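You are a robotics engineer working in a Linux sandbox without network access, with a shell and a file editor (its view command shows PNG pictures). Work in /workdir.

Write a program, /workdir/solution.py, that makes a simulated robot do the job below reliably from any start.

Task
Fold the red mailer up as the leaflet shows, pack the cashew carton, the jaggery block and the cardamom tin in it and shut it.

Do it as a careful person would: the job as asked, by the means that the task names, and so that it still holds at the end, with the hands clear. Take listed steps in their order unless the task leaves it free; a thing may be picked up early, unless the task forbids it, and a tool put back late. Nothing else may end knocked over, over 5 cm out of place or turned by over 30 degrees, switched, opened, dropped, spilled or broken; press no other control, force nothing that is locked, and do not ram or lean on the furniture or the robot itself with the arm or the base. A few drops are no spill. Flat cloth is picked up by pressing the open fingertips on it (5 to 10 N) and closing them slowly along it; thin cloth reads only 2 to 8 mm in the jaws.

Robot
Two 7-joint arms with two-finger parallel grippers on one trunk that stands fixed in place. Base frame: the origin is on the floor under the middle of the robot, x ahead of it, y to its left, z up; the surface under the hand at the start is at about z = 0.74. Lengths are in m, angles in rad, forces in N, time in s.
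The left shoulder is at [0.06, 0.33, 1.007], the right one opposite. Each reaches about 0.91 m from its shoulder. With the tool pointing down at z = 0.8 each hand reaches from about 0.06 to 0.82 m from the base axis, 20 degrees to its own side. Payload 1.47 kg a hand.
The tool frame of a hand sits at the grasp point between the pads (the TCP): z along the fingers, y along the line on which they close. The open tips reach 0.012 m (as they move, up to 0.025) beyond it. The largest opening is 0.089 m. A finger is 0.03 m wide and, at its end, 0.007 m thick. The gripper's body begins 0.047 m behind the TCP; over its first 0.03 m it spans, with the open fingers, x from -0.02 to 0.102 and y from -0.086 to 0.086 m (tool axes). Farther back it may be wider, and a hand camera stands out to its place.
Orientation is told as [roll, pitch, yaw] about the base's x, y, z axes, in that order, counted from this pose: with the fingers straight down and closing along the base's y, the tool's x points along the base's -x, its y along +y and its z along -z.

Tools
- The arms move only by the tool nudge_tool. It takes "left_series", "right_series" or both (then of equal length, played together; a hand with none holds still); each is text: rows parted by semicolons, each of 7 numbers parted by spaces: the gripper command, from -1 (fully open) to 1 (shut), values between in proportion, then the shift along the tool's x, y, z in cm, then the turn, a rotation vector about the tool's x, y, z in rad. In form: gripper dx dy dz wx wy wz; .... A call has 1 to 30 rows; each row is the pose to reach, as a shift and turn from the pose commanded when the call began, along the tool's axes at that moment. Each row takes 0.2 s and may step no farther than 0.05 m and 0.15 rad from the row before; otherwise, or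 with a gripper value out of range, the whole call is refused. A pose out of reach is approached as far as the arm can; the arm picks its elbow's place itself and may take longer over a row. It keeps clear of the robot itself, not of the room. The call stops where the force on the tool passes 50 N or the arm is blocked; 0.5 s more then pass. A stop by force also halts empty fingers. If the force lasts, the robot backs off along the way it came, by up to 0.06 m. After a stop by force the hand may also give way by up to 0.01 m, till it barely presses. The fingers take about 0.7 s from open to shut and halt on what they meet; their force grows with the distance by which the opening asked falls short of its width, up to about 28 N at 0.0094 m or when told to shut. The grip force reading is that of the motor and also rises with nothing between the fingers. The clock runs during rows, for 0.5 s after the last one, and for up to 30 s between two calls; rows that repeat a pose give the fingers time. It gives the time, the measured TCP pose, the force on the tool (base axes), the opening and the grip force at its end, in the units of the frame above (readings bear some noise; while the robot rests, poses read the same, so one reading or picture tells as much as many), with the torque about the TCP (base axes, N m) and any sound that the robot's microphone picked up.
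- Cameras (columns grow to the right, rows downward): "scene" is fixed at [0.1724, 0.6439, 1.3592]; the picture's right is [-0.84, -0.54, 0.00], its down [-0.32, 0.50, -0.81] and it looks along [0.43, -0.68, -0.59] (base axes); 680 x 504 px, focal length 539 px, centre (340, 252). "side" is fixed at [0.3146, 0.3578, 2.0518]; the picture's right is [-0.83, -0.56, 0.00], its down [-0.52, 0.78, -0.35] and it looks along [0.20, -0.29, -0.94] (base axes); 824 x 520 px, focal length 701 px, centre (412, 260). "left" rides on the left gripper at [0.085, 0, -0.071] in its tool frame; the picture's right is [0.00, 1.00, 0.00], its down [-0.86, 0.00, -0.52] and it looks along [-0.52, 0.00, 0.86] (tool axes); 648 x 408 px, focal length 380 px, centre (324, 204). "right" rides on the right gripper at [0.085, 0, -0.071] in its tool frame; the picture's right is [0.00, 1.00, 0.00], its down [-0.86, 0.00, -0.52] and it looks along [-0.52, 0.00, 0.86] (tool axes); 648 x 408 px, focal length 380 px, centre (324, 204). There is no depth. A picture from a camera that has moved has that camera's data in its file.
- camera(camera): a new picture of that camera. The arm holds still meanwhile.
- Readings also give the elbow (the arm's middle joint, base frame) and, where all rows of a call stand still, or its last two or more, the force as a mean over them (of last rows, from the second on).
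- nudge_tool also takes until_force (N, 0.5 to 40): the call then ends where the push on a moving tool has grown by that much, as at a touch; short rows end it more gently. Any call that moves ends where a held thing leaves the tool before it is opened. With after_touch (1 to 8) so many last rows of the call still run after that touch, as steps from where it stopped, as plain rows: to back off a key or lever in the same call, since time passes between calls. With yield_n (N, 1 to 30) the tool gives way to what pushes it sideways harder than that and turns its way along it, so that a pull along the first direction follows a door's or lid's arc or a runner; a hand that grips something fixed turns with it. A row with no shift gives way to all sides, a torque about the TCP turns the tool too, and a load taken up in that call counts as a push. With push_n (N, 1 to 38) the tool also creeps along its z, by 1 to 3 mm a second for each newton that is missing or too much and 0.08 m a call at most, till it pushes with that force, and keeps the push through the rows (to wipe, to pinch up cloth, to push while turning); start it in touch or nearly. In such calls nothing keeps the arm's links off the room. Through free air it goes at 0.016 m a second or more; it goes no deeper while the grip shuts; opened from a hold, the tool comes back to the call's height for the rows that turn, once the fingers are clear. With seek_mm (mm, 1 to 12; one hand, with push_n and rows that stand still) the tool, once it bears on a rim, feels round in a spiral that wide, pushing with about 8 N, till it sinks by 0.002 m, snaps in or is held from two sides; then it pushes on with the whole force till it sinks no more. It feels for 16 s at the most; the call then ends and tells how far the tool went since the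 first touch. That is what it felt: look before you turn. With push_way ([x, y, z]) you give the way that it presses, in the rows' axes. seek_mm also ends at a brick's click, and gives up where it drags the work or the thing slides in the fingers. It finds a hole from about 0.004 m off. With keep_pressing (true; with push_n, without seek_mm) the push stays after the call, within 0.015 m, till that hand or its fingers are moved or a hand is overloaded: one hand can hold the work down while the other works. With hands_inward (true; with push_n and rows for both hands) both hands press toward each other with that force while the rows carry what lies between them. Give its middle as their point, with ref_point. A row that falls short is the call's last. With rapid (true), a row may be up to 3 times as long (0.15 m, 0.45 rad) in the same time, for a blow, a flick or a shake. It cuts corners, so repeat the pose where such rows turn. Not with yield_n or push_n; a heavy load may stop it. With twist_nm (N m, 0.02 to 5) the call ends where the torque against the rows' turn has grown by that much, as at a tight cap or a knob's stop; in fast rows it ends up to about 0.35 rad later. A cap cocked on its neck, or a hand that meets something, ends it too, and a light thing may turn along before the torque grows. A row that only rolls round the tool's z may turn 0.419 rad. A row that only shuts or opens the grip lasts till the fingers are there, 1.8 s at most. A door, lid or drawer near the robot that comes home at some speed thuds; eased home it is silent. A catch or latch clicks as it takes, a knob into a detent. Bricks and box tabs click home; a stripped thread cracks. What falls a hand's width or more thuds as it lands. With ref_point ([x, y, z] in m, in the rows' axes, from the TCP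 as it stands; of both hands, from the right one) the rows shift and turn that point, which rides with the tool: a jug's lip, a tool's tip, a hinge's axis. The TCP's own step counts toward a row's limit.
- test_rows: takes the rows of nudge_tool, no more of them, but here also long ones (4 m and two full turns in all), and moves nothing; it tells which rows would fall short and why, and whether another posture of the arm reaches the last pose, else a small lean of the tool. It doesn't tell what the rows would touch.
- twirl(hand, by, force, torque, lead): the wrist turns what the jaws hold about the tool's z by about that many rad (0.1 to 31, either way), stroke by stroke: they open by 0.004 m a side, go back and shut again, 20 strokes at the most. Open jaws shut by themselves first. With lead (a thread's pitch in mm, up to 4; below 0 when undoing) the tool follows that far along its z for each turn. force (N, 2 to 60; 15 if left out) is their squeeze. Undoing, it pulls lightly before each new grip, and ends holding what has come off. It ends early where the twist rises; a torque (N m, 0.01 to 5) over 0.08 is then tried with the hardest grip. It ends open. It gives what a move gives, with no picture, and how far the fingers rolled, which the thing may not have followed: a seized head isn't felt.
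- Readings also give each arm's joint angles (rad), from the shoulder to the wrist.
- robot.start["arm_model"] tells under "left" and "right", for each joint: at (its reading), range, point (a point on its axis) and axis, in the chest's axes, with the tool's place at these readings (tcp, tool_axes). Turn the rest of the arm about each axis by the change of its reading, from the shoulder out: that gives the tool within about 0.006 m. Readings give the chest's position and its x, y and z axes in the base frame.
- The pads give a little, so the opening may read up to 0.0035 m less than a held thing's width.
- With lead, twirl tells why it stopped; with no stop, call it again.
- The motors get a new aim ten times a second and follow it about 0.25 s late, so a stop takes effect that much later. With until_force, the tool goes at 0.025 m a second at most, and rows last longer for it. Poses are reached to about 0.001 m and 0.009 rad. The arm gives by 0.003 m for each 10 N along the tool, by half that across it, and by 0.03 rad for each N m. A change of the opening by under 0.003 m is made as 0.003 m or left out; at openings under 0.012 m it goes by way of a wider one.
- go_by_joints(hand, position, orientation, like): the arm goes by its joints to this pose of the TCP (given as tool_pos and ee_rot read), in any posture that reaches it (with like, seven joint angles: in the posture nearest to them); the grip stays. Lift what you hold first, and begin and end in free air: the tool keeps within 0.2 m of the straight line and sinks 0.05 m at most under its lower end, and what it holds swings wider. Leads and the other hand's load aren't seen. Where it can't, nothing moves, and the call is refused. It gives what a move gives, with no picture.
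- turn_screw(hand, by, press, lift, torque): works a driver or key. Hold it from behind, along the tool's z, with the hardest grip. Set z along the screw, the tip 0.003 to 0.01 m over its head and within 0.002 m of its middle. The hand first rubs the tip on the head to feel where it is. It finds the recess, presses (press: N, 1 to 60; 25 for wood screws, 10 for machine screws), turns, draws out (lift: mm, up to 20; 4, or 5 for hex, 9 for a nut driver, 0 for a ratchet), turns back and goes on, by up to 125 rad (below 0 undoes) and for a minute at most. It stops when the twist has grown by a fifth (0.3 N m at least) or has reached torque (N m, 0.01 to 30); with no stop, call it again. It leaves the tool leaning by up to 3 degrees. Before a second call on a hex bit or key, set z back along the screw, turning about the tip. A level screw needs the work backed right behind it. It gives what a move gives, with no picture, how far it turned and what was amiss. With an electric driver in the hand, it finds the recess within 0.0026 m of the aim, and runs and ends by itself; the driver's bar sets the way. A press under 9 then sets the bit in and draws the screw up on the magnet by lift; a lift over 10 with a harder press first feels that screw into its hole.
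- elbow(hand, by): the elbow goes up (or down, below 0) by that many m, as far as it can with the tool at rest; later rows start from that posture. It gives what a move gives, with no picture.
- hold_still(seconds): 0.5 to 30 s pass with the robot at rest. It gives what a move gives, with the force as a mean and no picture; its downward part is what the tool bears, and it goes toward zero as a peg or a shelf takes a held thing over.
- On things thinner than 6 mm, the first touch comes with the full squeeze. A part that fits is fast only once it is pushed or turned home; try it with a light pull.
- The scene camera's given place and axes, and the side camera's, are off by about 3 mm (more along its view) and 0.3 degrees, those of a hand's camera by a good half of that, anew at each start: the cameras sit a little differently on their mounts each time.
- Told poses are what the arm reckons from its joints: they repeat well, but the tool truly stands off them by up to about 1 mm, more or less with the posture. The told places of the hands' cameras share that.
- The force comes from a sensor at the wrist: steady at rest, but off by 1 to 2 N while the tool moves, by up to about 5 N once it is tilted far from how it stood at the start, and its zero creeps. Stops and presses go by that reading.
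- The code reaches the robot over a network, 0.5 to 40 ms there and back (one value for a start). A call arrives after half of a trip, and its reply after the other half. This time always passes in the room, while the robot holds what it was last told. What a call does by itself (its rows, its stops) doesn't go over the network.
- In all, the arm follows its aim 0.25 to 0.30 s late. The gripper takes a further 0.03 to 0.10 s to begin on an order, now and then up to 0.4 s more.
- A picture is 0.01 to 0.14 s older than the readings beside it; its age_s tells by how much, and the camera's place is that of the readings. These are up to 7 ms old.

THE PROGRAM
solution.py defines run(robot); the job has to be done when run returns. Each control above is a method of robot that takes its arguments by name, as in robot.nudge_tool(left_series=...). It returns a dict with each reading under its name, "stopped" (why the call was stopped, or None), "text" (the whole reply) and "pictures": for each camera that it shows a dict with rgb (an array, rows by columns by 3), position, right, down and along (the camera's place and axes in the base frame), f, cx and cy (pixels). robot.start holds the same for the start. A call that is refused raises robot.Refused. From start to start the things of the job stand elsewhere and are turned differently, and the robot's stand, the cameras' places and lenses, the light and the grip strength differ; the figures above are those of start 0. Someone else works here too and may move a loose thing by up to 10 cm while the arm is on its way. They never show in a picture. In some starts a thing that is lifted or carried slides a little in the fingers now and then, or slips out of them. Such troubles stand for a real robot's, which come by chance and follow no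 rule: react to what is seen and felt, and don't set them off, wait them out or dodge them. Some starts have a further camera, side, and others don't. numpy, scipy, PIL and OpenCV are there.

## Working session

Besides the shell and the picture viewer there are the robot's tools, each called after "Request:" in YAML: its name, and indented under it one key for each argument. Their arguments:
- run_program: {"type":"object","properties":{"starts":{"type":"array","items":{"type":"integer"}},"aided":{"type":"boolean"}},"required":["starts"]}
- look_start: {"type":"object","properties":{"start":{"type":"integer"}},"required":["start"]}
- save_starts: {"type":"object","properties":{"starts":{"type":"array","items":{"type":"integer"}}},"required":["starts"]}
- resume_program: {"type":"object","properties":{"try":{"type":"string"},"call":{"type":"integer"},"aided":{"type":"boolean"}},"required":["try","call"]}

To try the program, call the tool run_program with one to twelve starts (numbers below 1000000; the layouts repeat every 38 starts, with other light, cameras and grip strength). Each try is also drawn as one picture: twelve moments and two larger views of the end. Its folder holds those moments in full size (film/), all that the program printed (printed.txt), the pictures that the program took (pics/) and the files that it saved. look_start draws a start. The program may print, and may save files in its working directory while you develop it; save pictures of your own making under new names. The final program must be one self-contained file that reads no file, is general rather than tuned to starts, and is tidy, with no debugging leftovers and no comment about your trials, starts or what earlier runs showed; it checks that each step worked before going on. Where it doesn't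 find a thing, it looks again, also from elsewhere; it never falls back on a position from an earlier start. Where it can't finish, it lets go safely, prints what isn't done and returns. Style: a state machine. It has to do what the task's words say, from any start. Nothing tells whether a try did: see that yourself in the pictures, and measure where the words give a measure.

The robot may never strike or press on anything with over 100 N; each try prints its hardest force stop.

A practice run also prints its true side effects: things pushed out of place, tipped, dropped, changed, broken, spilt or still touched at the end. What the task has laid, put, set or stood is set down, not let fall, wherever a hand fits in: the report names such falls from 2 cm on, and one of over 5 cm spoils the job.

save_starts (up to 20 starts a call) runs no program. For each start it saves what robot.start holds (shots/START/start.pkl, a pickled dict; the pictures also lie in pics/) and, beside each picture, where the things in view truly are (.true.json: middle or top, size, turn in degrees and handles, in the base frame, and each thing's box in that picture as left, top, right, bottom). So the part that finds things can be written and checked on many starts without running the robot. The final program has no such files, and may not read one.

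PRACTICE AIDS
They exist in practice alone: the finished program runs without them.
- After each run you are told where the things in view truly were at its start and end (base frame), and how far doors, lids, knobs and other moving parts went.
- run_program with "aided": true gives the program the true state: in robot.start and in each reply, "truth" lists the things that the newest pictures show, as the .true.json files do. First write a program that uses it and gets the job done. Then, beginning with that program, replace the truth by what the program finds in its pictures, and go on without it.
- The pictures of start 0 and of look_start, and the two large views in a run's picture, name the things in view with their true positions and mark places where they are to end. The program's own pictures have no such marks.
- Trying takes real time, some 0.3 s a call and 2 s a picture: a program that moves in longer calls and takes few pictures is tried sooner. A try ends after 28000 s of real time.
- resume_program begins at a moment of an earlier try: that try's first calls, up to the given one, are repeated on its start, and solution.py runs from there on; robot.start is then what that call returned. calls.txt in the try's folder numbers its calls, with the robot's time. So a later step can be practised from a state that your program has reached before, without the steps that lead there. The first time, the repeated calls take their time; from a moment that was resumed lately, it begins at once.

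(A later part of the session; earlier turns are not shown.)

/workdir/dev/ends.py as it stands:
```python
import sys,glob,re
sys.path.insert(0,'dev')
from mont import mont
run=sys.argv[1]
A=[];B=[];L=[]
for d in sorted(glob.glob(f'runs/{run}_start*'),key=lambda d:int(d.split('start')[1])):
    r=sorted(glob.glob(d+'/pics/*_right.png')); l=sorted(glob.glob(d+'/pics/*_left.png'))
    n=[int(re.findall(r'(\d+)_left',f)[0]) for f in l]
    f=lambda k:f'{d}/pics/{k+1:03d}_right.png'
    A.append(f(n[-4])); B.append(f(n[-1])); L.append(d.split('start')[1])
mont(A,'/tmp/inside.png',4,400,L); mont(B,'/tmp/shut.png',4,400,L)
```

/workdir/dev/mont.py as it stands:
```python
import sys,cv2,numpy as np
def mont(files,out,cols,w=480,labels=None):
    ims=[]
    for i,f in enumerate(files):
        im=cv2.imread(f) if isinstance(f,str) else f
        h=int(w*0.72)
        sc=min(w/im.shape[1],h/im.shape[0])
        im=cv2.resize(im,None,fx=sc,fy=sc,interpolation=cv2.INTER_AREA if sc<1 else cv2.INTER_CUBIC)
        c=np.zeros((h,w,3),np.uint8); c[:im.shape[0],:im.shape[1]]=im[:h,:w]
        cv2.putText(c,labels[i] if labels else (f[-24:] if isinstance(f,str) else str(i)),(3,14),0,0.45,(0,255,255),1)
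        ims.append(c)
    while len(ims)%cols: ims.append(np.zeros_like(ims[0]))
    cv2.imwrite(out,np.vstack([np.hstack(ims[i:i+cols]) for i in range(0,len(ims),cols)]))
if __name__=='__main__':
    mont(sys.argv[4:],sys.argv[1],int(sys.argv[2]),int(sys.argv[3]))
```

```bash
cd /workdir && cat src/d_job.py
```

```text
# ---------------------------------------------------------------- folding moves

class Flap:
    """A panel as one hand folds it: by its far edge, `radius` from the crease at `hinge`.

    `way` is where the flat panel extends; `face` is how far ahead of and above the middle
    of the fingertips they meet the card.
    """

    def __init__(self, hand, hinge, way, radius, face, roll, out=0.0):
        self.hand, self.hinge, self.way, self.radius = hand, vec(*hinge, 0), vec(*way, 0), radius
        self.face, self.roll, self.out = face, roll, out

    def at(self, along, z):
        p = self.hand.leaned(pose(*(self.hinge + self.way * (along + self.face[0])), self.roll, self.out))
        return p + pose(z=max(z, dip(p) + 2))

    def behind(self, angle):
        """The pose that pushes the panel to this angle."""
        depth, slack = np.interp(angle, [20, 90], [22, 11]), np.interp(angle, [20, 45], [3, 0])
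        radius = self.radius - (np.interp(angle, [90, 130], [depth, max(depth, self.radius - 115)]) if angle > 90 else 0)
        height = CARD / 2 + radius * sin(angle) - (depth if angle <= 90 else CARD / 2 * cos(angle))
        return self.at(radius * cos(angle) + CARD / 2 * sin(angle) + slack, height - self.face[1])

    def arc(self, start, end, pace):
        """Poses that follow the edge from where the hand is, `pace` apart."""
        first = self.hand.aim()
        return [first + pose(*self.radius * (self.way * (cos(a) - cos(start)) + UP * (sin(a) - sin(start))))
                for a in steps(start, end, np.degrees(pace / self.radius))]

    def stroke(self, force, height, angle):
        """Push against the panel's edge, which lies this high, and lift it to this angle by friction."""
        hand, start = self.hand, np.degrees(np.arcsin(height / self.radius))
        along, z = self.radius * cos(start), max(height - 15, 0)
        hand.move(self.at(along + 14, z + 45), self.at(along + 8, z + 15))
        hand.move(self.at(along + 8, z) + pose(z=3), step=10)
        if height <= 15 and not hand.touch(10, 2):  # beyond the table's edge
            hand.shift(z=0.8 - hand.here()[2] + dip(hand.here()))
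        hand.shift(*-4 * self.way + UP * min(0.3, hand.give(-force * self.way)[2] - 0.5), step=5)
        for _ in range(3):
            hand.push(-force * self.way, *[hand.aim()] * 5)
            miss = (hand.here() - self.at(along, 0))[:3] @ self.way
            if hand.force() @ self.way > force / 2 or miss < -5:
                break
        check(abs(miss) < 9 and hand.force() @ self.way > force / 2, 'the edge is not where it was seen')
        hand.push(-force * self.way, *self.arc(start, angle, 4))

    def pry(self, angle):
        """Lift the flat panel to this angle, stroke after stroke until the fingers still feel it there."""
        for attempt in range(5):
            self.stroke(13, min(attempt, 1) * 5, angle)
            if self.hand.force() @ self.way > 1.6:
                return
            self.leave(angle)
        raise Failed('the edge keeps slipping off the fingers')

    def leave(self, angle):
        self.hand.shift(*self.way * (24 + self.radius * (1 - cos(angle))))
        self.hand.settle()

    def crease(self, start, end, seconds):
        """Bend the panel well past upright and hold it there, so that it springs back less."""
        self.hand.move(*map(self.behind, [start, *steps(start, end, 6)]))
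        self.hand.wait(seconds)
        self.hand.move(*map(self.behind, steps(end, 55, 9)))


def behind_ear(end, angle):
    """The pose that pushes the front (end -1) or back (end 1) ear to this angle."""
    along, height, wall = 38, 24, 80
    return pose(SIDE + along * cos(angle) + CARD / 2 * sin(angle) + 12.7,
                end * (HALF_DEPTH + height * cos(wall) - along * sin(angle) * sin(wall) + 9 * cos(angle)),
                height * sin(wall) + along * sin(angle) * cos(wall) - 6.6,
                270, 32, -np.interp(angle, [10, 60], [0, 18]) * (end > 0))


def at_wall(x, z, gap):
    """Over a side wall, leaning so that the palm can press on its top."""
    return pose(x, 14, z, away=-20, gap=gap)


def astride_wall(angle):
    """One finger backs the outer wall; the other rolls the inner wall over to this angle from flat."""
    along, top = np.interp(angle, [100, 180, 200, 220, 245], [28, 33, 40, 50, 62]), 45 + angle / 2
    inner = STRIP + 6.8 * cos(top) + along * cos(angle) + CARD / 2 * sin(angle)
    inner += np.interp(angle, [160, 190], [PAD_THICKNESS, 0])
    outer = np.interp(angle, [100, 180, 195, 215, 240], [160, 125, 114, 100, 98])
    z = WALL + CARD / 2 + 6.8 * sin(top) + along * sin(angle) - CARD / 2 * cos(angle)
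    return at_wall((inner + outer) / 2, z + 4, outer - inner)


def holding_wing(fold, tilt, gap=0.0):
    return pose(LID_SIDE + 42 * cos(fold), *on_lid(tilt, 76, 42 * sin(fold)),
                90 + fold, 15 * cos(fold), -12 * sin(fold) - tilt, gap)


def holding_tuck(tilt, fold, gap=0.0):
    return pose(52, *on_tuck(tilt, fold, 44), 270 - tilt - fold, 90, 0, gap)


def over_lid(y, z, lean, gap):
    """With the fingers closing along the mailer's depth and their lower corners at this height."""
    return pose(14, y, z + PAD_WIDTH / 2 * sin(25), 90, 25, -lean, gap)


def astride_tuck(tilt, fold, along, lean):
    """One fingertip is on the tuck flap, that far along it, and the other one on the lid."""
    tip = vec(*on_tuck(tilt, fold, along, CARD / 2))
    across, normal = vec(cos(lean), sin(lean)), vec(cos(tilt), sin(tilt))
    gap = np.clip((on_lid(tilt, 0, -CARD / 2) - tip) @ normal / (across @ normal), 30 if fold > 90 else 55, 85)
    return over_lid(*tip + across * gap / 2, lean, gap)


def leaning(point, roll, lean, gap):
    """Leaning toward the camera's side, so that the pads stay upright; their corners keep off the ground."""
    return pose(*point, roll, -lean * sin(roll), -lean * cos(roll), gap) + pose(z=max(PAD_WIDTH / 2 * sin(abs(lean)) - 6, 0))


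def finished(side):
    """The folds of a finished side wall."""
    return {f'{side} {name}': angle for name, angle in (('wall', 90), ('top', 84), ('inner', 96), ('front ear', 90), ('back ear', 90))}


SIDE_VIEW = pose(125, -15, 150, 270, 25)
BACK_VIEW = pose(170, 70, 190, 270, 15)
FRONT_VIEW = pose(100, -70, 200, 0, 0, -8)
PACKING_VIEW = pose(170, -15, 170, 270, 22)
INSIDE_VIEW = pose(0, 0, 172, 0, 0, -3, FULL_GAP)
BOX_PLAN = along_outline(PANELS['base'].outline, 20)
FLAT_PLAN = np.vstack([along_outline(panel.outline, 20) for panel in PANELS.values()])


# ---------------------------------------------------------------- the job

Grasp = namedtuple('Grasp', 'pose width lean')
Stage = namedtuple('Stage', 'visits folds undone')  # folds: what a trouble may have left half done
UNFOLDED, UNSHUT = 'the mailer is not folded up, packed or shut', 'the mailer is not shut'
LID_FLAPS = ('left wing', 'right wing', 'tuck')
STATES = {
    'survey': Stage(4, (), UNFOLDED),
    'raise_front': Stage(4, (), UNFOLDED),
    'square_up': Stage(5, (), UNFOLDED),
    'raise_back': Stage(6, ('base',), UNFOLDED),
    'fold_left_ears': Stage(3, ('left front ear', 'left back ear'), UNFOLDED),
    'fold_right_ears': Stage(3, ('right front ear', 'right back ear'), UNFOLDED),
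    'raise_right_wall': Stage(3, finished('right'), UNFOLDED),
    'close_right_wall': Stage(3, finished('right'), UNFOLDED),
    'slide_over': Stage(3, (), UNFOLDED),
    'close_left_wall': Stage(4, finished('left'), UNFOLDED),
    'pack': Stage(26, (), 'the goods are not all packed and the mailer is not shut'),
    'slide_away': Stage(3, (), UNSHUT),
    'fold_wings': Stage(3, LID_FLAPS, UNSHUT),
    'crease_tuck': Stage(6, LID_FLAPS, UNSHUT),
    'shut_lid': Stage(6, LID_FLAPS, UNSHUT)}


class Job:
    """The state machine: each state does one step, checks it and names the next state."""

    def __init__(self, robot):
        self.robot, self.mailer = robot, Mailer()
        self.eyes = Eyes(robot, self.mailer)
        readings = dict(robot.start)
        self.hands = self.left, self.right = [Hand(robot, name, self.mailer, readings) for name in ('left', 'right')]
        self.goods, self.packed = {}, []
        self.board = self.work_place = None
        self.visits, self.corrections = Counter(), Counter()

    def run(self, state='survey'):
        troubled = False
        while state != 'done' and self.visits[state] < STATES[state].visits:
            try:
                if troubled and state != 'survey':
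                    self.take_stock(STATES[state].folds)
                following, troubled = getattr(self, state)(), False
            except (Failed, self.robot.Refused) as trouble:
                print(f'{state}: {trouble}')
                following, troubled = state, True
                self.let_go()
            self.visits[state] += 1
            state = following
        if state == 'done':
            print('The mailer is folded, packed and shut.')
        else:
            self.let_go()
            print('Not done:', STATES[state].undone)

    def let_go(self):
        """Set down what is carried and take both hands off the work, last the one that holds it."""
        for hand in sorted(self.hands, key=lambda hand: hand.force()[2] + 20 * (hand.pinching and hand is self.right)):
            try:
                if hand.pressing:
                    hand.let_up()
                hand.settle()
                if hand.holds_load():
                    hand.touch(hand.aim()[2], 3)
                hand.release(45)
                p = hand.aim()
                hand.move(hand.leaned(pose(*p[:2], max(p[2], 150), *p[3:])), step=20)
                hand.move(hand.leaned(pose(*station(0)[:3], *p[3:])))
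            except (Failed, self.robot.Refused) as trouble:
                print(f'letting go: {trouble}')

    def take_stock(self, folds):
        """After a trouble, look at the mailer from above on both sides."""
        for hand in self.hands:
            hand.rearrange(hand.home())
        x, y, _ = self.mailer.place
        drive({hand: [hand.leaned(hand.on_bench(hand.sign * x + 130, y - 20, 290, 270))] for hand in self.hands})
        self.look({name: self.mailer.folds[name] for name in folds})

    def look(self, folds=None):
        """Measure the mailer anew, expecting these folds. Returns how far it had moved."""
        before = self.mailer.place
        self.eyes.find_mailer(folds or {})
        return norm((self.mailer.place - before) * (1, 1, 2))

    def clear_path(self, plan, room, depth, yaw, most_right):
        """A way for the mailer's plan to a place that leaves `room` free of the goods board."""
        def clearance(points, place):
            return -max(cv2.pointPolygonTest(self.board, tuple(p), True) for p in placed(points, place))

        start = self.mailer.place
        least = min(12, clearance(plan, start) - 2)
        for x in np.arange(most_right, -400, -10):
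            goal = vec(x, depth, yaw)
            for bulge in (0, 30, 60, 90) if clearance(room, goal) > 12 else ():
                path = [start + (goal - start) * t - vec(bulge * sin(180 * t), 0, 0) for t in steps(0, 1, 0.1)]
                if all(clearance(plan, place) > least for place in path):
                    return path
        raise Failed('no room for the mailer beside the goods')

    def survey(self):
        for hand in self.hands:
            hand.rearrange(hand.on_bench(*vec(200, 390, 290) + self.visits['survey'] * vec(-40, 50, 20), gap=hand.gap))
        self.goods, self.board = self.eyes.find_everything()
        return 'raise_front'

    def raise_front(self):
        x, y, yaw = self.mailer.place
        faces_right = yaw > 0.6 * np.degrees(np.arctan2(-x, y))
        folder, holder = self.hands[::-1] if faces_right else self.hands
        edge = Flap(folder, (-27, -HALF_DEPTH), (0, -1), WALL, (15, 0), 180)
        spot = pose(60, 22, 10, 180, 28)
        for _ in range(3):
            drive({holder: [holder.leaned(spot) + pose(50, 30, 90)], folder: [edge.at(WALL + 14, 130)]})
            if self.look() < 15:
                break
        holder.move(holder.leaned(spot) + pose(z=25))
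        holder.hold_down(holder.leaned(spot), 38)
        check(self.look() < 15, 'the mailer has moved')
        if self.mailer.folds['front'] < 16:
            edge.pry(50)
            edge.leave(50)
        wall = Flap(folder, (55, -HALF_DEPTH), (0, -1), WALL, (15, 0), 180)
        folder.move(wall.at(WALL + 8, 45), wall.at(WALL + 8, 4), step=20)
        wall.crease(20, 140, 8 + 6 * self.visits['raise_front'])
        folder.move(folder.leaned(pose(55, -100, 110, 180)), folder.leaned(pose(70, -10, 210, 180)))
        holder.let_up()
        holder.move(holder.leaned(pose(170, 60, 170, 180, 10)))
        self.look({'front': 78})
        check(self.mailer.folds['front'] > 62, 'the front wall does not stay up')
        return 'square_up'

    def square_up(self):
        """Slide the mailer by its front wall to where both hands can work on it."""
        hand, place = self.left, self.mailer.place
        depth = max(np.clip(place[1], 480, 510), placed(FLAT_PLAN, place)[:, 1].min() + 55)
        room = np.vstack([FLAT_PLAN, [(275, -20), (275, 0), (275, 20)]])
        path = self.clear_path(FLAT_PLAN, room, depth, 0, -110)
        grip = pose(25, -HALF_DEPTH, 35, 90)
        self.right.untwist()
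        self.right.move(self.right.on_bench(190, 470, 200, 90))
        hand.untwist()
        hand.move(grip + pose(0, -9, 60, gap=60))
        hand.move(grip + pose(0, -9, gap=60), step=20)
        hand.pinch(grip)
        check(1.5 < hand.opening() < 6, 'the front wall is not between the fingers')
        hand.carry(path)
        hand.release(75)
        self.work_place = path[-1]
        return 'raise_back'

    def raise_back(self):
        """The back wall is lifted by the far edge of a lid wing, which gives the longest lever."""
        left, right = self.hands
        folds = self.mailer.folds
        edge = Flap(left, (108, HALF_DEPTH), (0, 1), 167, (PAD_THICKNESS, 0), 290)
        left.park(270)
        drive({left: [BACK_VIEW], right: [pose(110, 0, 130, 90, 22, gap=30)]})
        self.look()
        if norm((self.mailer.place - self.work_place) * (1, 1, 3)) > 30 and folds['back'] < 45:
            return 'square_up'
        self.hold_base(right, 90, 28)
        folds['base'] = 0
        self.look()
        for attempt in range(6):
            height = max(WALL * sin(folds['back']) + 99 * sin(folds['back'] + folds['lid']), 0)
            if height > 52:
                break
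            check(attempt < 5, 'the back wall does not come off the table')
            left.move(edge.at(185, 120))
            edge.stroke(8.5, height, 42)
            if height > 7:
                left.move(*[p + pose(z=-4, roll=-12, out=8) * min(1, i / 4) for i, p in enumerate(edge.arc(42, 80, 10), 1)])
                left.move(edge.at(120, 130))
            left.move(edge.at(185, 110), BACK_VIEW)
            self.look({'back': 24 if height > 7 else 8, 'lid': 2})
< truncated lines 311-481 >
...inch(grip)
        check(7 < hand.opening() < 13, 'the right wall is not between the fingers')

    def slide_over(self):
        """Use the room that the right side has left, and go on holding the mailer by that wall."""
        plan = along_outline([(-235, -60), (95, -60), (95, 60), (-235, 60)], 20)
        room = along_outline([(0, -60), (215, -60), (215, 125), (0, 125)], 20)
        path = self.clear_path(plan, room, self.mailer.place[1], 4, -80)
        self.left.park(180)
        self.hold_right_wall()
        self.right.carry(path)
        self.look()
        return 'close_left_wall'

    def close_left_wall(self):
        if not self.is_closed('left'):
            if not self.right.pinching:
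                self.left.park(180)
                self.hold_right_wall()
            self.raise_strip(self.left)
            self.roll_wall(self.left)
            self.right.release()
        drive({hand: [FRONT_VIEW] for hand in self.hands})
        self.look({'front': 90, 'back': 90, 'left wall': 90})
        check(self.is_closed('left'), 'the left wall has sprung open')
        return 'pack'

    def in_mailer(self, name):
        """Where one of the goods lies in the mailer and how it is turned from how it should lie, or None."""
        x, y, _ = self.right.local(self.goods[name][:3])
        half = GOODS[name].symmetry / 2
        if abs(x) < SIDE and abs(y) < HALF_DEPTH:
            return vec(x, y, (self.goods[name][3] - self.mailer.yaw - 90 + half) % (2 * half) - half)

    def is_placed(self, name):
        """Whether it lies where it leaves room for the other goods and for the lid's flaps."""
        place, slack = self.in_mailer(name), vec(9, 9, 10) + self.corrections[name] * vec(2, 2, 15)
        return place is not None and np.all(np.abs(place - (*GOODS[name].spot, 0)) < slack)

    def has_room(self, p, name):
        """Whether the right hand gets to p, clear of the mailer, its upright lid and all other goods."""
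        points = hand_points(p)
        blocks = [(vec(0, 0, 0), 0, (190, 122, 142)), (vec(0, 80, 165), 0, (284, 60, 180))]
        blocks += [(self.right.local(place[:3]), place[3] - self.mailer.yaw, GOODS[other].size)
                   for other, place in self.goods.items() if other != name]
        return self.right.reaches(p) and points[-16:, 2].min() > 25 and not any(
            np.all(np.abs((points - middle) @ turned(z=yaw)) < vec(*size) / 2 + 4, axis=1).any() for middle, yaw, size in blocks)

    def grasp_for(self, name):
        """The best grip on one of the goods; if possible, the one in which it goes into the mailer."""
        good, place = GOODS[name], self.goods[name]
        if self.in_mailer(name) is not None:
            x, y, turn = self.in_mailer(name)
            roll = -turn if turn < 38 else good.symmetry - turn
            return Grasp(pose(x, y, place[2] + 5, roll, -x / 4, -12 - max(y, 0) / 3, good.size[1] + 12), good.size[1], good.lean)
        grasps = [Grasp(leaning(self.right.local(place[:3]), roll, lean, min(width + 26, FULL_GAP)), width, lean)
                  for lean in (good.lean, *sorted(range(-40, 41, 4), key=abs))
                  for width, turn in ((good.size[1], 90), (good.size[0], 0))
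                  for roll in self.rolls(self.mailer.yaw - place[3] + turn, good.symmetry)]
        for grasp in grasps:
            if all(self.has_room(drawn_back(grasp.pose, distance), name) for distance in (0, 45)):
                return grasp
        raise Failed(f'the {name} is out of reach')

    def rolls(self, roll, symmetry):
        """All rolls of the right hand that are as good as this one for a thing of this symmetry."""
        return np.arange((roll + 8) % symmetry - 8, 300 + self.mailer.yaw, symmetry)

    def travel(self, p, name):
        """Take the right hand to p, on its errand for one of the goods, by the least crowded of a few ways."""
        def crowding(way):
            return sum(not self.has_room(row, name) for row in hand.rows(way, 15))

        hand, start = self.right, self.right.aim()
        beside = [station(roll, hand.gap) + pose(40) for roll in (start[3], p[3])]
        ways = [[p], [pose(*start[:3], *p[3:]), p], [pose(*p[:3], *start[3:]), p], [*beside, p]]
        hand.move(*min(ways, key=crowding), step=35)

    def locate(self, name):
        """Find one of the goods: from above where it was, else from higher up and elsewhere. Returns how far it had moved."""
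        hand, before = self.right, self.goods[name]
        x, y, z = hand.local(before[:3])
        close = INSIDE_VIEW if x < SIDE else drawn_back(hand.leaned(pose(max(x, 190), y, z, 0, 0, -8, FULL_GAP)), 115)
        for view in (close, pose(max(x, 225), y - 40, 270, gap=FULL_GAP), INSIDE_VIEW, pose(170, -90, 250, gap=FULL_GAP)):
            self.travel(hand.leaned(view), name)
            place = self.eyes.find_good(name, before, self.eyes.views(['right'] if view is close else CAMERAS))
            if place is not None:
                self.goods[name] = place
                return norm((place - before)[:2])
        raise Failed(f'the {name} is not to be seen')

    def pick(self, name):
        """Take one of the goods, with a last look on the way down. Returns the grasp, or None if it has been moved."""
        hand, grasp = self.right, self.grasp_for(name)
        p, before = grasp.pose, self.goods[name]
        self.travel(drawn_back(p, 95), name)
        if self.in_mailer(name) is None:
            hand.move(drawn_back(p, 45), step=25)
            place = self.eyes.find_good(name, before, self.eyes.views(['right']))
            if place is None or norm((place - before)[:2]) > 10:
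                hand.move(drawn_back(p, 95))
                return None
            p = p + pose(*hand.local(place[:3]) - hand.local(before[:3]))
        hand.move(drawn_back(p, 45), drawn_back(p, 22), step=20)
        check(not hand.move(p, step=5, until_force=6) or hand.here()[2] < p[2] + 6, f'the fingers do not get round the {name}')
        p[2] = hand.aim()[2]
        hand.move(opened(p, grasp.width + 6), step=5)
        hand.move(*[opened(p, grasp.width - 5)] * 2)
        check(-3.5 < hand.opening() - grasp.width < 7, f'the {name} is not between the fingers')
        hand.loaded = True
        hand.shift(z=34, step=15)
        return grasp

    def set_down(self, name, p, slide=0):
        hand = self.right
        check(hand.holds_load(), f'the {name} slipped out')
        self.goods[name] = vec(*placed(p[:2], self.mailer.place), p[2], self.mailer.yaw + 90)
        hand.move(p + pose(z=26), step=15)
        hand.move(p - pose(z=12), step=4, until_force=3)
        hand.loaded = False
        p = hand.here() + pose(0, slide, 1)
        hand.move(p, step=4)
        p = opened(p, hand.opening() + 9)
        hand.move(p, p)
        hand.move(drawn_back(p, 100), step=20)

    def pack(self):
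        """One step for the next of the goods: bring it nearer, put it in its place, or find it there."""
        name = next((name for name in GOODS if name not in self.packed), None)
        if name is None:
            return 'slide_away'
        if norm(self.left.aim() - PACKING_VIEW) > 40 or self.right.is_twisted():
            self.right.park(0, FULL_GAP)
            self.left.park(270)
            self.left.move(PACKING_VIEW)
        for _ in range(3):
            if self.locate(name) < 20:
                break
        if self.in_mailer(name) is not None:
            if self.look() > 5:
                return 'pack'
            if self.is_placed(name):
                self.packed.append(name)
                return 'pack'
            self.corrections[name] += 1
            if abs(self.right.local(self.goods[name][:3])[0]) > 49:
                self.draw_off_wall(name)
                return 'pack'
        if grasp := self.pick(name):
            if (grasp.width, grasp.lean) == (GOODS[name].size[1], GOODS[name].lean):
                self.put_in(name)
            else:
                self.bring_nearer(name, grasp)
        return 'pack'

    def put_in(self, name):
        hand, good = self.right, GOODS[name]
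        x, y = good.spot[0], good.spot[1] - good.slide

        def held(*point, out=0.0):
            return pose(*point, 0, out, -good.lean, hand.gap)

        if self.in_mailer(name) is None:
            self.travel(held(200, -20, 52), name)
            self.look()
            check(hand.holds_load(), f'the {name} slipped out')
            hand.move(held(180, -12, 102), held(x * 0.7, min(y, -5), 102, out=-x / 4), step=35)
        self.set_down(name, held(x, y, CARD + good.size[2] / 2 + 3, out=-x / 4), good.slide)

    def bring_nearer(self, name, grasp):
        """Set what the hand holds on the table beside the mailer, turned so that it can be taken in the right grip."""
        hand, good, start = self.right, GOODS[name], self.right.aim()
        rolls = sorted(self.rolls(90 * (grasp.width != good.size[1]), good.symmetry), key=lambda roll: abs(roll - start[3]))
        for goal in [leaning((182, y, good.size[2] / 2), roll, grasp.lean, hand.gap) for y in (-20, -80) for roll in rolls]:
            if self.has_room(opened(goal, grasp.width + 26), name):
                self.travel(pose(*goal[:2], start[2], *goal[3:]), name)
                self.set_down(name, goal)
                hand.park(0, FULL_GAP)
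                return
        raise Failed(f'no free place for the {name}')

    def draw_off_wall(self, name):
        """Press the fingertips on one of the goods in the mailer and draw it inward, so that a finger fits beside it."""
        hand, height = self.right, GOODS[name].size[2]
        x, y, _ = hand.local(self.goods[name][:3])
        start = leaning((np.clip(x, -53, 53), y + 12, height + 20), 0, 12 + max(y, 0) / 3, 16)
        self.travel(drawn_back(start, 70), name)
        if not hand.move(start, step=5, until_force=4):
            hand.touch(20, 4)
        check(hand.here()[2] - dip(start) < 2 * height + 8, f'the fingers do not get to the {name}')
        start = hand.here() + pose(*hand.give(-9 * UP))
        hand.move(start, start + pose(-0.7 * x, -0.5 * y), step=3)
        hand.move(drawn_back(hand.aim(), 90), step=20)

    def slide_away(self):
        """Make room in front of the mailer for the wrists, which will come forward with the lid."""
        x, _, yaw = self.mailer.place
        self.hold_right_wall(20)
        self.right.carry(self.clear_path(BOX_PLAN, BOX_PLAN, 565, yaw, x))
        self.right.release()
        return 'fold_wings'

    def fold_wings(self):
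        """Both hands fold the wings in and bring the lid down until they are between the side walls."""
        def both(*poses):
            drive(dict.fromkeys(self.hands, poses))

        folds = self.mailer.folds
        for hand in self.hands:
            hand.park(90, 60)
        both(holding_wing(0, 0, 60) + pose(50, -12, 30))
        self.look()
        starts = {hand: vec(folds[hand.name + ' wing'], folds['back'] + folds['lid'] - 90) for hand in self.hands}
        grips = {hand: holding_wing(*start, 60 - start[0] / 3) for hand, start in starts.items()}
        drive({hand: [drawn_back(p, 35), p, *[opened(p, 0)] * 3] for hand, p in grips.items()}, step=20)
        check(all(1.5 < hand.opening() < 6 for hand in self.hands), 'a wing is not between the fingers')
        drive({hand: [holding_wing(*angles) for angles in np.linspace(start, (97, max(start[1], 0)), 16)[1:]]
               for hand, start in starts.items()})
        both(*[holding_wing(97, tilt) for tilt in steps(max(starts[self.left][1], 0), 35, 5)])
        check(all(norm(hand.force()) < 12 for hand in self.hands), 'a wing is caught on its wall')
        folds.update({'lid': 35, 'left wing': 88, 'right wing': 88})
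        self.left.pinching = True
        self.leave_wing(self.right)
        return 'crease_tuck'

    def leave_wing(self, hand):
        p = holding_wing(92, self.mailer.folds['lid'], 20)
        hand.pinching = False
        hand.move(p, p, drawn_back(p, 34), drawn_back(p, 34) + pose(65, 0, 20), pose(190, -30, 170, 180, 0, -5))

    def crease_tuck(self):
        hand, folds = self.right, self.mailer.folds
        if min(folds['left wing'], folds['right wing']) < 75:
            return 'fold_wings'
        start = folds['lid'], folds['tuck']
        hand.park(180)
        hand.move(drawn_back(holding_tuck(*start, 50), 70))
        hand.move(holding_tuck(*start, 50), *[holding_tuck(*start)] * 3, step=25)
        check(1.5 < hand.opening() < 6, 'the tuck flap is not between the fingers')
        if self.left.pinching:
            self.leave_wing(self.left)
        self.back_up_mailer()
        hand.move(*[holding_tuck(*angles) for angles in [*steps(start, (55, 30), 5), *steps((55, 30), (52, 98), 7)]])
        hand.wait(4)
        hand.move(*[holding_tuck(*angles) for angles in steps((52, 98), (38 if start[0] < 50 else 24, 58), 6)])
        check(hand.opening() > 1.5, 'the tuck flap slipped out of the fingers')
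        hand.release(60)
        hand.move(pose(110, -25, 205, 130, 45, 0, 55))
        self.look({'lid': 36, 'tuck': 55})
        check(self.tuck_is_ready(), 'the lid and its tuck flap do not stay as they were bent')
        return 'shut_lid'

    def tuck_is_ready(self):
        return self.mailer.folds['lid'] < 55 and self.mailer.folds['lid'] + self.mailer.folds['tuck'] > 70

    def back_up_mailer(self):
        """Set the left fingers behind the back wall, so that the mailer cannot slide away."""
        stop = pose(0, HALF_DEPTH + 15.5, 45, 180, 42, 20)
        if norm(self.left.aim() - stop) > 40:
            self.left.park(180)
            self.left.move(pose(165, 0, 140, 180), pose(150, 110, 100, 180, 30, 20), stop + pose(0, 25))
        self.left.move(stop, step=6)

    def shut_lid(self):
        """One finger bends the tuck flap in behind the front wall while the other brings the lid down."""
        hand, folds = self.right, self.mailer.folds
        stages = [(33, 30, 50, 0), (39, 70, 48, 0), (44, 95, 42, 6), (50, 112, 38, 12), (60, 117, 33, 12), (72, 110, 18, 6)]
        tucked = folds['lid'] > 55 and folds['tuck'] > 78
        if not tucked and not self.tuck_is_ready():
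            return 'crease_tuck'
        self.back_up_mailer()
        hand.move(astride_tuck(*stages[0]) + pose(z=10))
        hand.settle()
        if not tucked:
            hand.move(*[astride_tuck(*stage) for a, b in zip(stages, stages[1:]) for stage in np.linspace(a, b, 5)[1:]])
        hand.move(over_lid(-44, 84, -2, 36), over_lid(-52, 84, -12, 44), step=5)
        hand.touch(30 + 12 * self.visits['shut_lid'], 25)
        lowest = hand.here()[2] - dip(hand.here())
        hand.shift(z=85)
        drive({hand: [FRONT_VIEW], self.left: [self.left.aim() + pose(40, 30, 50), pose(170, 40, 170, 200, 20), SIDE_VIEW]})
        folds.update({'lid': 90, 'tuck': 89})
        self.look()
        check(lowest < WALL + 7 and folds['lid'] > 79, 'the lid is not down')
        return 'done'


def run(robot):
    Job(robot).run()
```

```bash
cd /workdir && cmp solution.py /tmp/final_070.py && echo same && cp -r src /tmp/src_070 && python3 dev/ends.py 071 && ls runs | tail -30
```

```text
same
069_start321
069_start33
069_start35
069_start36
070_start1025
070_start10268
070_start11295
070_start12322
070_start2052
070_start3079
070_start4106
070_start5133
070_start6160
070_start7187
070_start8214
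070_start9241
071_start13349
071_start14376
071_start15403
071_start16430
071_start17457
071_start18484
071_start19511
071_start20538
071_start21565
071_start22592
071_start23619
071_start24646
072_start13349
073_start13349
```

```bash
cd /workdir && cat src/c_hand.py
```

```text
# ---------------------------------------------------------------- the hands

def overhang(gap):
    """How far the fingertips reach beyond the TCP."""
    return np.interp(gap, [0, 22, 33, 45, 56, 67, 78, 89], [24.5, 24.9, 24.4, 23.5, 21.8, 19.4, 16.3, 12.3])


def pose(x=0.0, y=0.0, z=0.0, roll=0.0, out=0.0, away=0.0, gap=0.0):
    """A hand's pose: the middle of its fingertips, its roll, its lean and its opening.

    At roll 0 the camera is on the robot's side, at 90 toward the other hand, at 180 on
    the far side and at 270 on the outside. The wrist leans by `out` and `away`.
    """
    return vec(x, y, z, roll, out, away, gap)


def station(roll, gap=0.0):
    """Beside the mailer, where a hand can turn freely."""
    return pose(225, -40, 150, roll, gap=gap)


def opened(p, gap):
    return pose(*p[:6], gap)


def attitude(p):
    """The directions of a right hand's camera, closing line and fingers, as columns."""
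    return turned(-p[5], p[4]) @ turned(z=-90 - p[3]) @ np.diag([1, -1, -1])


def drawn_back(p, distance):
    return p + pose(*-distance * attitude(p)[:, 2])


def dip(p):
    """How far the lowest corner of the fingertips lies under their middle."""
    return np.abs(attitude(p)[2, :2]) @ vec(PAD_WIDTH / 2, p[6] / 2 + PAD_THICKNESS)


def hand_points(p):
    """Points on the fingers, the linkage and the camera of a hand."""
    half = p[6] / 2
    levels = [(0, -15, 15, 0), (0, -15, 15, half + PAD_THICKNESS), (46, -15, 15, half + 19),
              (62, -20, 20, 50 + 0.8 * half), (85, -20, 102, 25), (120, -58, 102, 35)]
    points = [(x, y, -height) for height, *ends, side in levels for x in np.linspace(*ends, 4) for y in (-side, side)]
    return p[:3] + points @ attitude(p).T


class Hand:
    """One arm, moved in the mailer's frame, mirrored so that +x is always its own side."""

    def __init__(self, robot, name, mailer, readings):
        self.robot, self.name, self.mailer, self.readings = robot, name, mailer, readings
        self.sign = 1 if name == 'right' else -1
        self.shoulder = to_bench(SHOULDER * vec(1, -self.sign, 1))
        self.settle()
        self.gap = self.opening()
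        self.pressing = self.pinching = self.loaded = False
        self.clicks = 0

    def measured(self):
        axes = Rotation.from_euler('xyz', self.readings[self.name + '_ee_rot']).as_matrix()
        return to_bench(self.readings[self.name + '_tool_pos']), BENCH @ axes @ TOOL_DOWN

    def opening(self):
        return 1000 * self.readings[self.name + '_gripper_width']

    def joints(self):
        return self.readings[self.name + '_joint angles']

    def frame(self):
        return turned(z=self.mailer.yaw) @ np.diag([self.sign, 1, 1])

    def local(self, point):
        return self.frame().T @ (point - self.mailer.origin)

    def force(self):
        return self.frame().T @ BENCH @ self.readings[self.name + '_wrist_force']

    def to_tool(self, p):
        axes = self.frame() @ attitude(p) @ np.diag([1, self.sign, 1])
        return self.mailer.origin + self.frame() @ p[:3] - axes[:, 2] * overhang(p[6]), axes

    def to_pose(self, tcp, axes, gap):
        camera, _, down = (self.frame().T @ axes).T
        lean = np.arctan2(np.hypot(*down[:2]), -down[2])
        out, away = np.degrees(-down[:2] / np.sinc(lean / np.pi))
        camera = turned(away, -out) @ camera
        least = self.sign * self.mailer.yaw - 45
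        roll = (-90 - np.degrees(np.arctan2(camera[1], camera[0])) - least) % 360 + least
        return pose(*self.local(tcp + axes[:, 2] * overhang(gap)), roll, out, away, gap)

    def aim(self):
        """The pose last commanded."""
        return self.to_pose(self.tcp, self.axes, self.gap)

    def here(self):
        """The pose last measured."""
        return self.to_pose(*self.measured(), self.gap)

    def settle(self):
        """Count further moves from the measured pose; for a hand that bears no load."""
        self.tcp, self.axes = self.measured()

    def reaches(self, p):
        tcp, axes = self.to_tool(p)
        return norm(tcp - WRIST * axes[:, 2] - self.shoulder) < REACH

    def leaned(self, p, way=None):
        """The pose p, leaning toward the shoulder, or that way, as much as the arm needs to reach it."""
        way = (self.local(self.shoulder) - p[:3])[:2] if way is None else way
        choices = [p + pose(out=way[0], away=way[1]) * lean / norm(way) for lean in range(31)]
        return next(filter(self.reaches, choices), choices[-1])

    def on_bench(self, x, y, z, roll=0.0, gap=0.0):
        """An upright pose given in the (mirrored) bench frame."""
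        return pose(*self.local(vec(self.sign * x, y, z)), roll + self.sign * self.mailer.yaw, gap=gap)

    def rows(self, poses, step):
        rows, last = [], self.aim()
        for p in poses:
            change = p - last
            turn = np.degrees(Rotation.from_matrix(attitude(last).T @ attitude(last + change / 10)).magnitude()) * 10
            turn = max(turn, norm(change[3:6]))
            count = int(max(norm(change[:3]) / step, turn / 7.8, abs(change[6]) / 30) * 0.999) + 1
            rows += [last + change * (i + 1) / count for i in range(count)]
            last = p
        return rows

    def series(self, rows):
        lines = []
        for row in rows:
            tcp, axes = self.to_tool(row)
            turn = Rotation.from_matrix(self.axes.T @ axes).as_rotvec()
            grip = np.clip(1 - 2 * row[6] / FULL_GAP, -1, 1)
            lines.append(' '.join(f'{v:.4f}' for v in (grip, *self.axes.T @ (tcp - self.tcp) / 10, *turn)))
        return '; '.join(lines)

    def move(self, *poses, **options):
        return drive({self: poses}, **options)

    def shift(self, x=0.0, y=0.0, z=0.0, **options):
        return self.move(self.aim() + pose(x, y, z), **options)

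    def push(self, force, *poses):
        """Go through the poses while pushing with this force, and keep pushing afterwards."""
        way = self.axes.T @ self.frame() @ force
        self.move(*poses, push_n=float(norm(way)), push_way=(way / norm(way)).tolist(), keep_pressing=True)
        self.follow_creep()
        self.pressing = True

    def follow_creep(self):
        """A pushing tool moves its own aim."""
        self.tcp = self.measured()[0] - self.frame() @ self.give(self.force())

    def give(self, force):
        """How far the command has to lead the tool for it to push with this force."""
        radial = self.frame().T @ (self.tcp - self.shoulder) * vec(1, 1, 0)
        radial /= norm(radial)
        return vec(0.64, 0.64, 0.5) * force + 0.27 * (radial * force[2] + UP * (radial @ force))

    def touch(self, depth, force=2.5):
        """Feel downward; tells whether something was met."""
        return self.shift(z=-depth, step=2.5, until_force=force)

    def wait(self, seconds):
        self.readings.update(self.robot.hold_still(seconds=seconds))

    def hold_down(self, p, force):
        """Press on the card that lies flat under p, and keep pressing."""
        self.move(pose(*p[:2], dip(p) + CARD + 4, *p[3:]), step=15)
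        check(self.touch(12, 3) and self.here()[2] < dip(p) + CARD + 4, 'the hand does not rest on flat card')
        start, lead = self.aim(), pose(*self.give(-force * UP)[:2])
        self.push(-force * UP, *[start + lead * min(1, i / 6) for i in range(1, 9)])

    def let_up(self):
        self.follow_creep()
        self.move(self.here(), self.here() + pose(z=16), step=10)

    def pinch(self, p):
        """Take an upright wall between the fingers from above."""
        self.move(opened(p, 40), p, p, p, step=15)
        self.pinching = True

    def holds_load(self):
        return self.loaded and self.opening() > self.gap + 1.5

    def release(self, distance=70):
        """Open a little and draw back along the fingers."""
        p = opened(self.aim(), min(self.opening() + 20, FULL_GAP))
        self.pinching = self.loaded = False
        self.move(p, p, drawn_back(p, distance), step=25)

    def carry(self, places):
        """Slide the mailer, which this hand pinches, through the places (x, y and yaw on the bench)."""
        grip, start, tools = self.aim(), self.mailer.place.copy(), []
        for place in places:
            self.mailer.place = place
            tools.append(self.to_tool(grip))
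        self.mailer.place = start
        self.move(*[self.to_pose(*tool, 0) for tool in tools], step=15)
        self.mailer.place = places[-1]

    def rearrange(self, p):
        """Go to p by the joints, into the posture with the elbow up."""
        tcp, axes = self.to_tool(p)
        offset = tcp - self.shoulder
        bearing, far = np.arctan2(-self.sign * offset[0], offset[1]), (norm(offset[:2]) - 420) / 250
        twist = np.radians(p[3] - self.sign * self.mailer.yaw - 180) + bearing
        like = [bearing, 0.7 * far, 0, 2.1 - far, 0, 1.2, twist]
        self.readings.update(self.robot.go_by_joints(
            hand=self.name, position=(BENCH.T @ (tcp + TABLE_Z * UP) / 1000).tolist(),
            orientation=Rotation.from_matrix(BENCH.T @ axes @ TOOL_DOWN).as_euler('xyz').tolist(),
            like=np.clip(like, -3, 3).tolist()))
        self.settle()

    def home(self):
        return self.on_bench(290, 380, 270, 180, self.gap)

    def is_twisted(self):
        """Whether the elbow is down or the wrist turned over."""
        joints = self.joints()
        return abs(joints[2]) > 1.4 or abs(joints[4]) > 2.3 or joints[5] < 0

    def untwist(self):
        """From above the work: leave a twisted posture."""
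        if self.is_twisted():
            self.rearrange(self.home())

    def park(self, roll, gap=0.0):
        """Go beside the mailer and turn to this roll there."""
        self.move(pose(*station(roll)[:3], *self.aim()[3:]))
        self.untwist()
        self.move(station(roll, gap))


def drive(paths, step=40.0, **options):
    """Lead each hand through its poses, all at once. Tells whether a touch (until_force) ended it."""
    rows = {hand: hand.rows(poses, step) for hand, poses in paths.items()}
    total = max(map(len, rows.values()))
    rows = {hand: path + path[-1:] * (total - len(path)) for hand, path in rows.items()}
    first, begin = next(iter(paths)), 0
    while begin < total:
        end = min(total, begin + 30)
        while any(norm((row - path[begin])[3:6]) > 140 for path in rows.values() for row in path[begin:end]):
            end -= 1
        reply = first.robot.nudge_tool(
            **{hand.name + '_series': hand.series(path[begin:end]) for hand, path in rows.items()}, **options)
        first.readings.update(reply)
        stop = re.search(r'stopped in row (\d+).*', reply['text'])
        if stop:
            end = begin + int(stop[1])
        for hand, path in rows.items():
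            (hand.tcp, hand.axes), hand.gap = hand.to_tool(path[end - 1]), path[end - 1][6]
            hand.clicks += ''.join(re.findall(r'heard:.*', reply['text'])).count('click')
            hand.pressing = False
            if reply['stopped']:
                hand.settle()
            elif hand.name + ' hand out of reach' in reply['text'] and 'push_n' not in options:
                short = norm(hand.here() - hand.aim())
                hand.settle()
                check(short < 10, f'the {hand.name} hand cannot get there')
        if reply['stopped']:
            if 'as much as was asked' in reply['text']:
                return True
            if 'left the tool' not in reply['text']:
                raise Stopped(reply['stopped'])
            check(not first.loaded, 'what the hand held slipped out')
            end = max(end - 1, begin + 1)
        begin = end
    for hand in paths:
        if not options and not hand.pinching and norm(hand.force()) < 1.2 and norm(hand.here() - hand.aim()) > 2:
            hand.settle()
    return False
```

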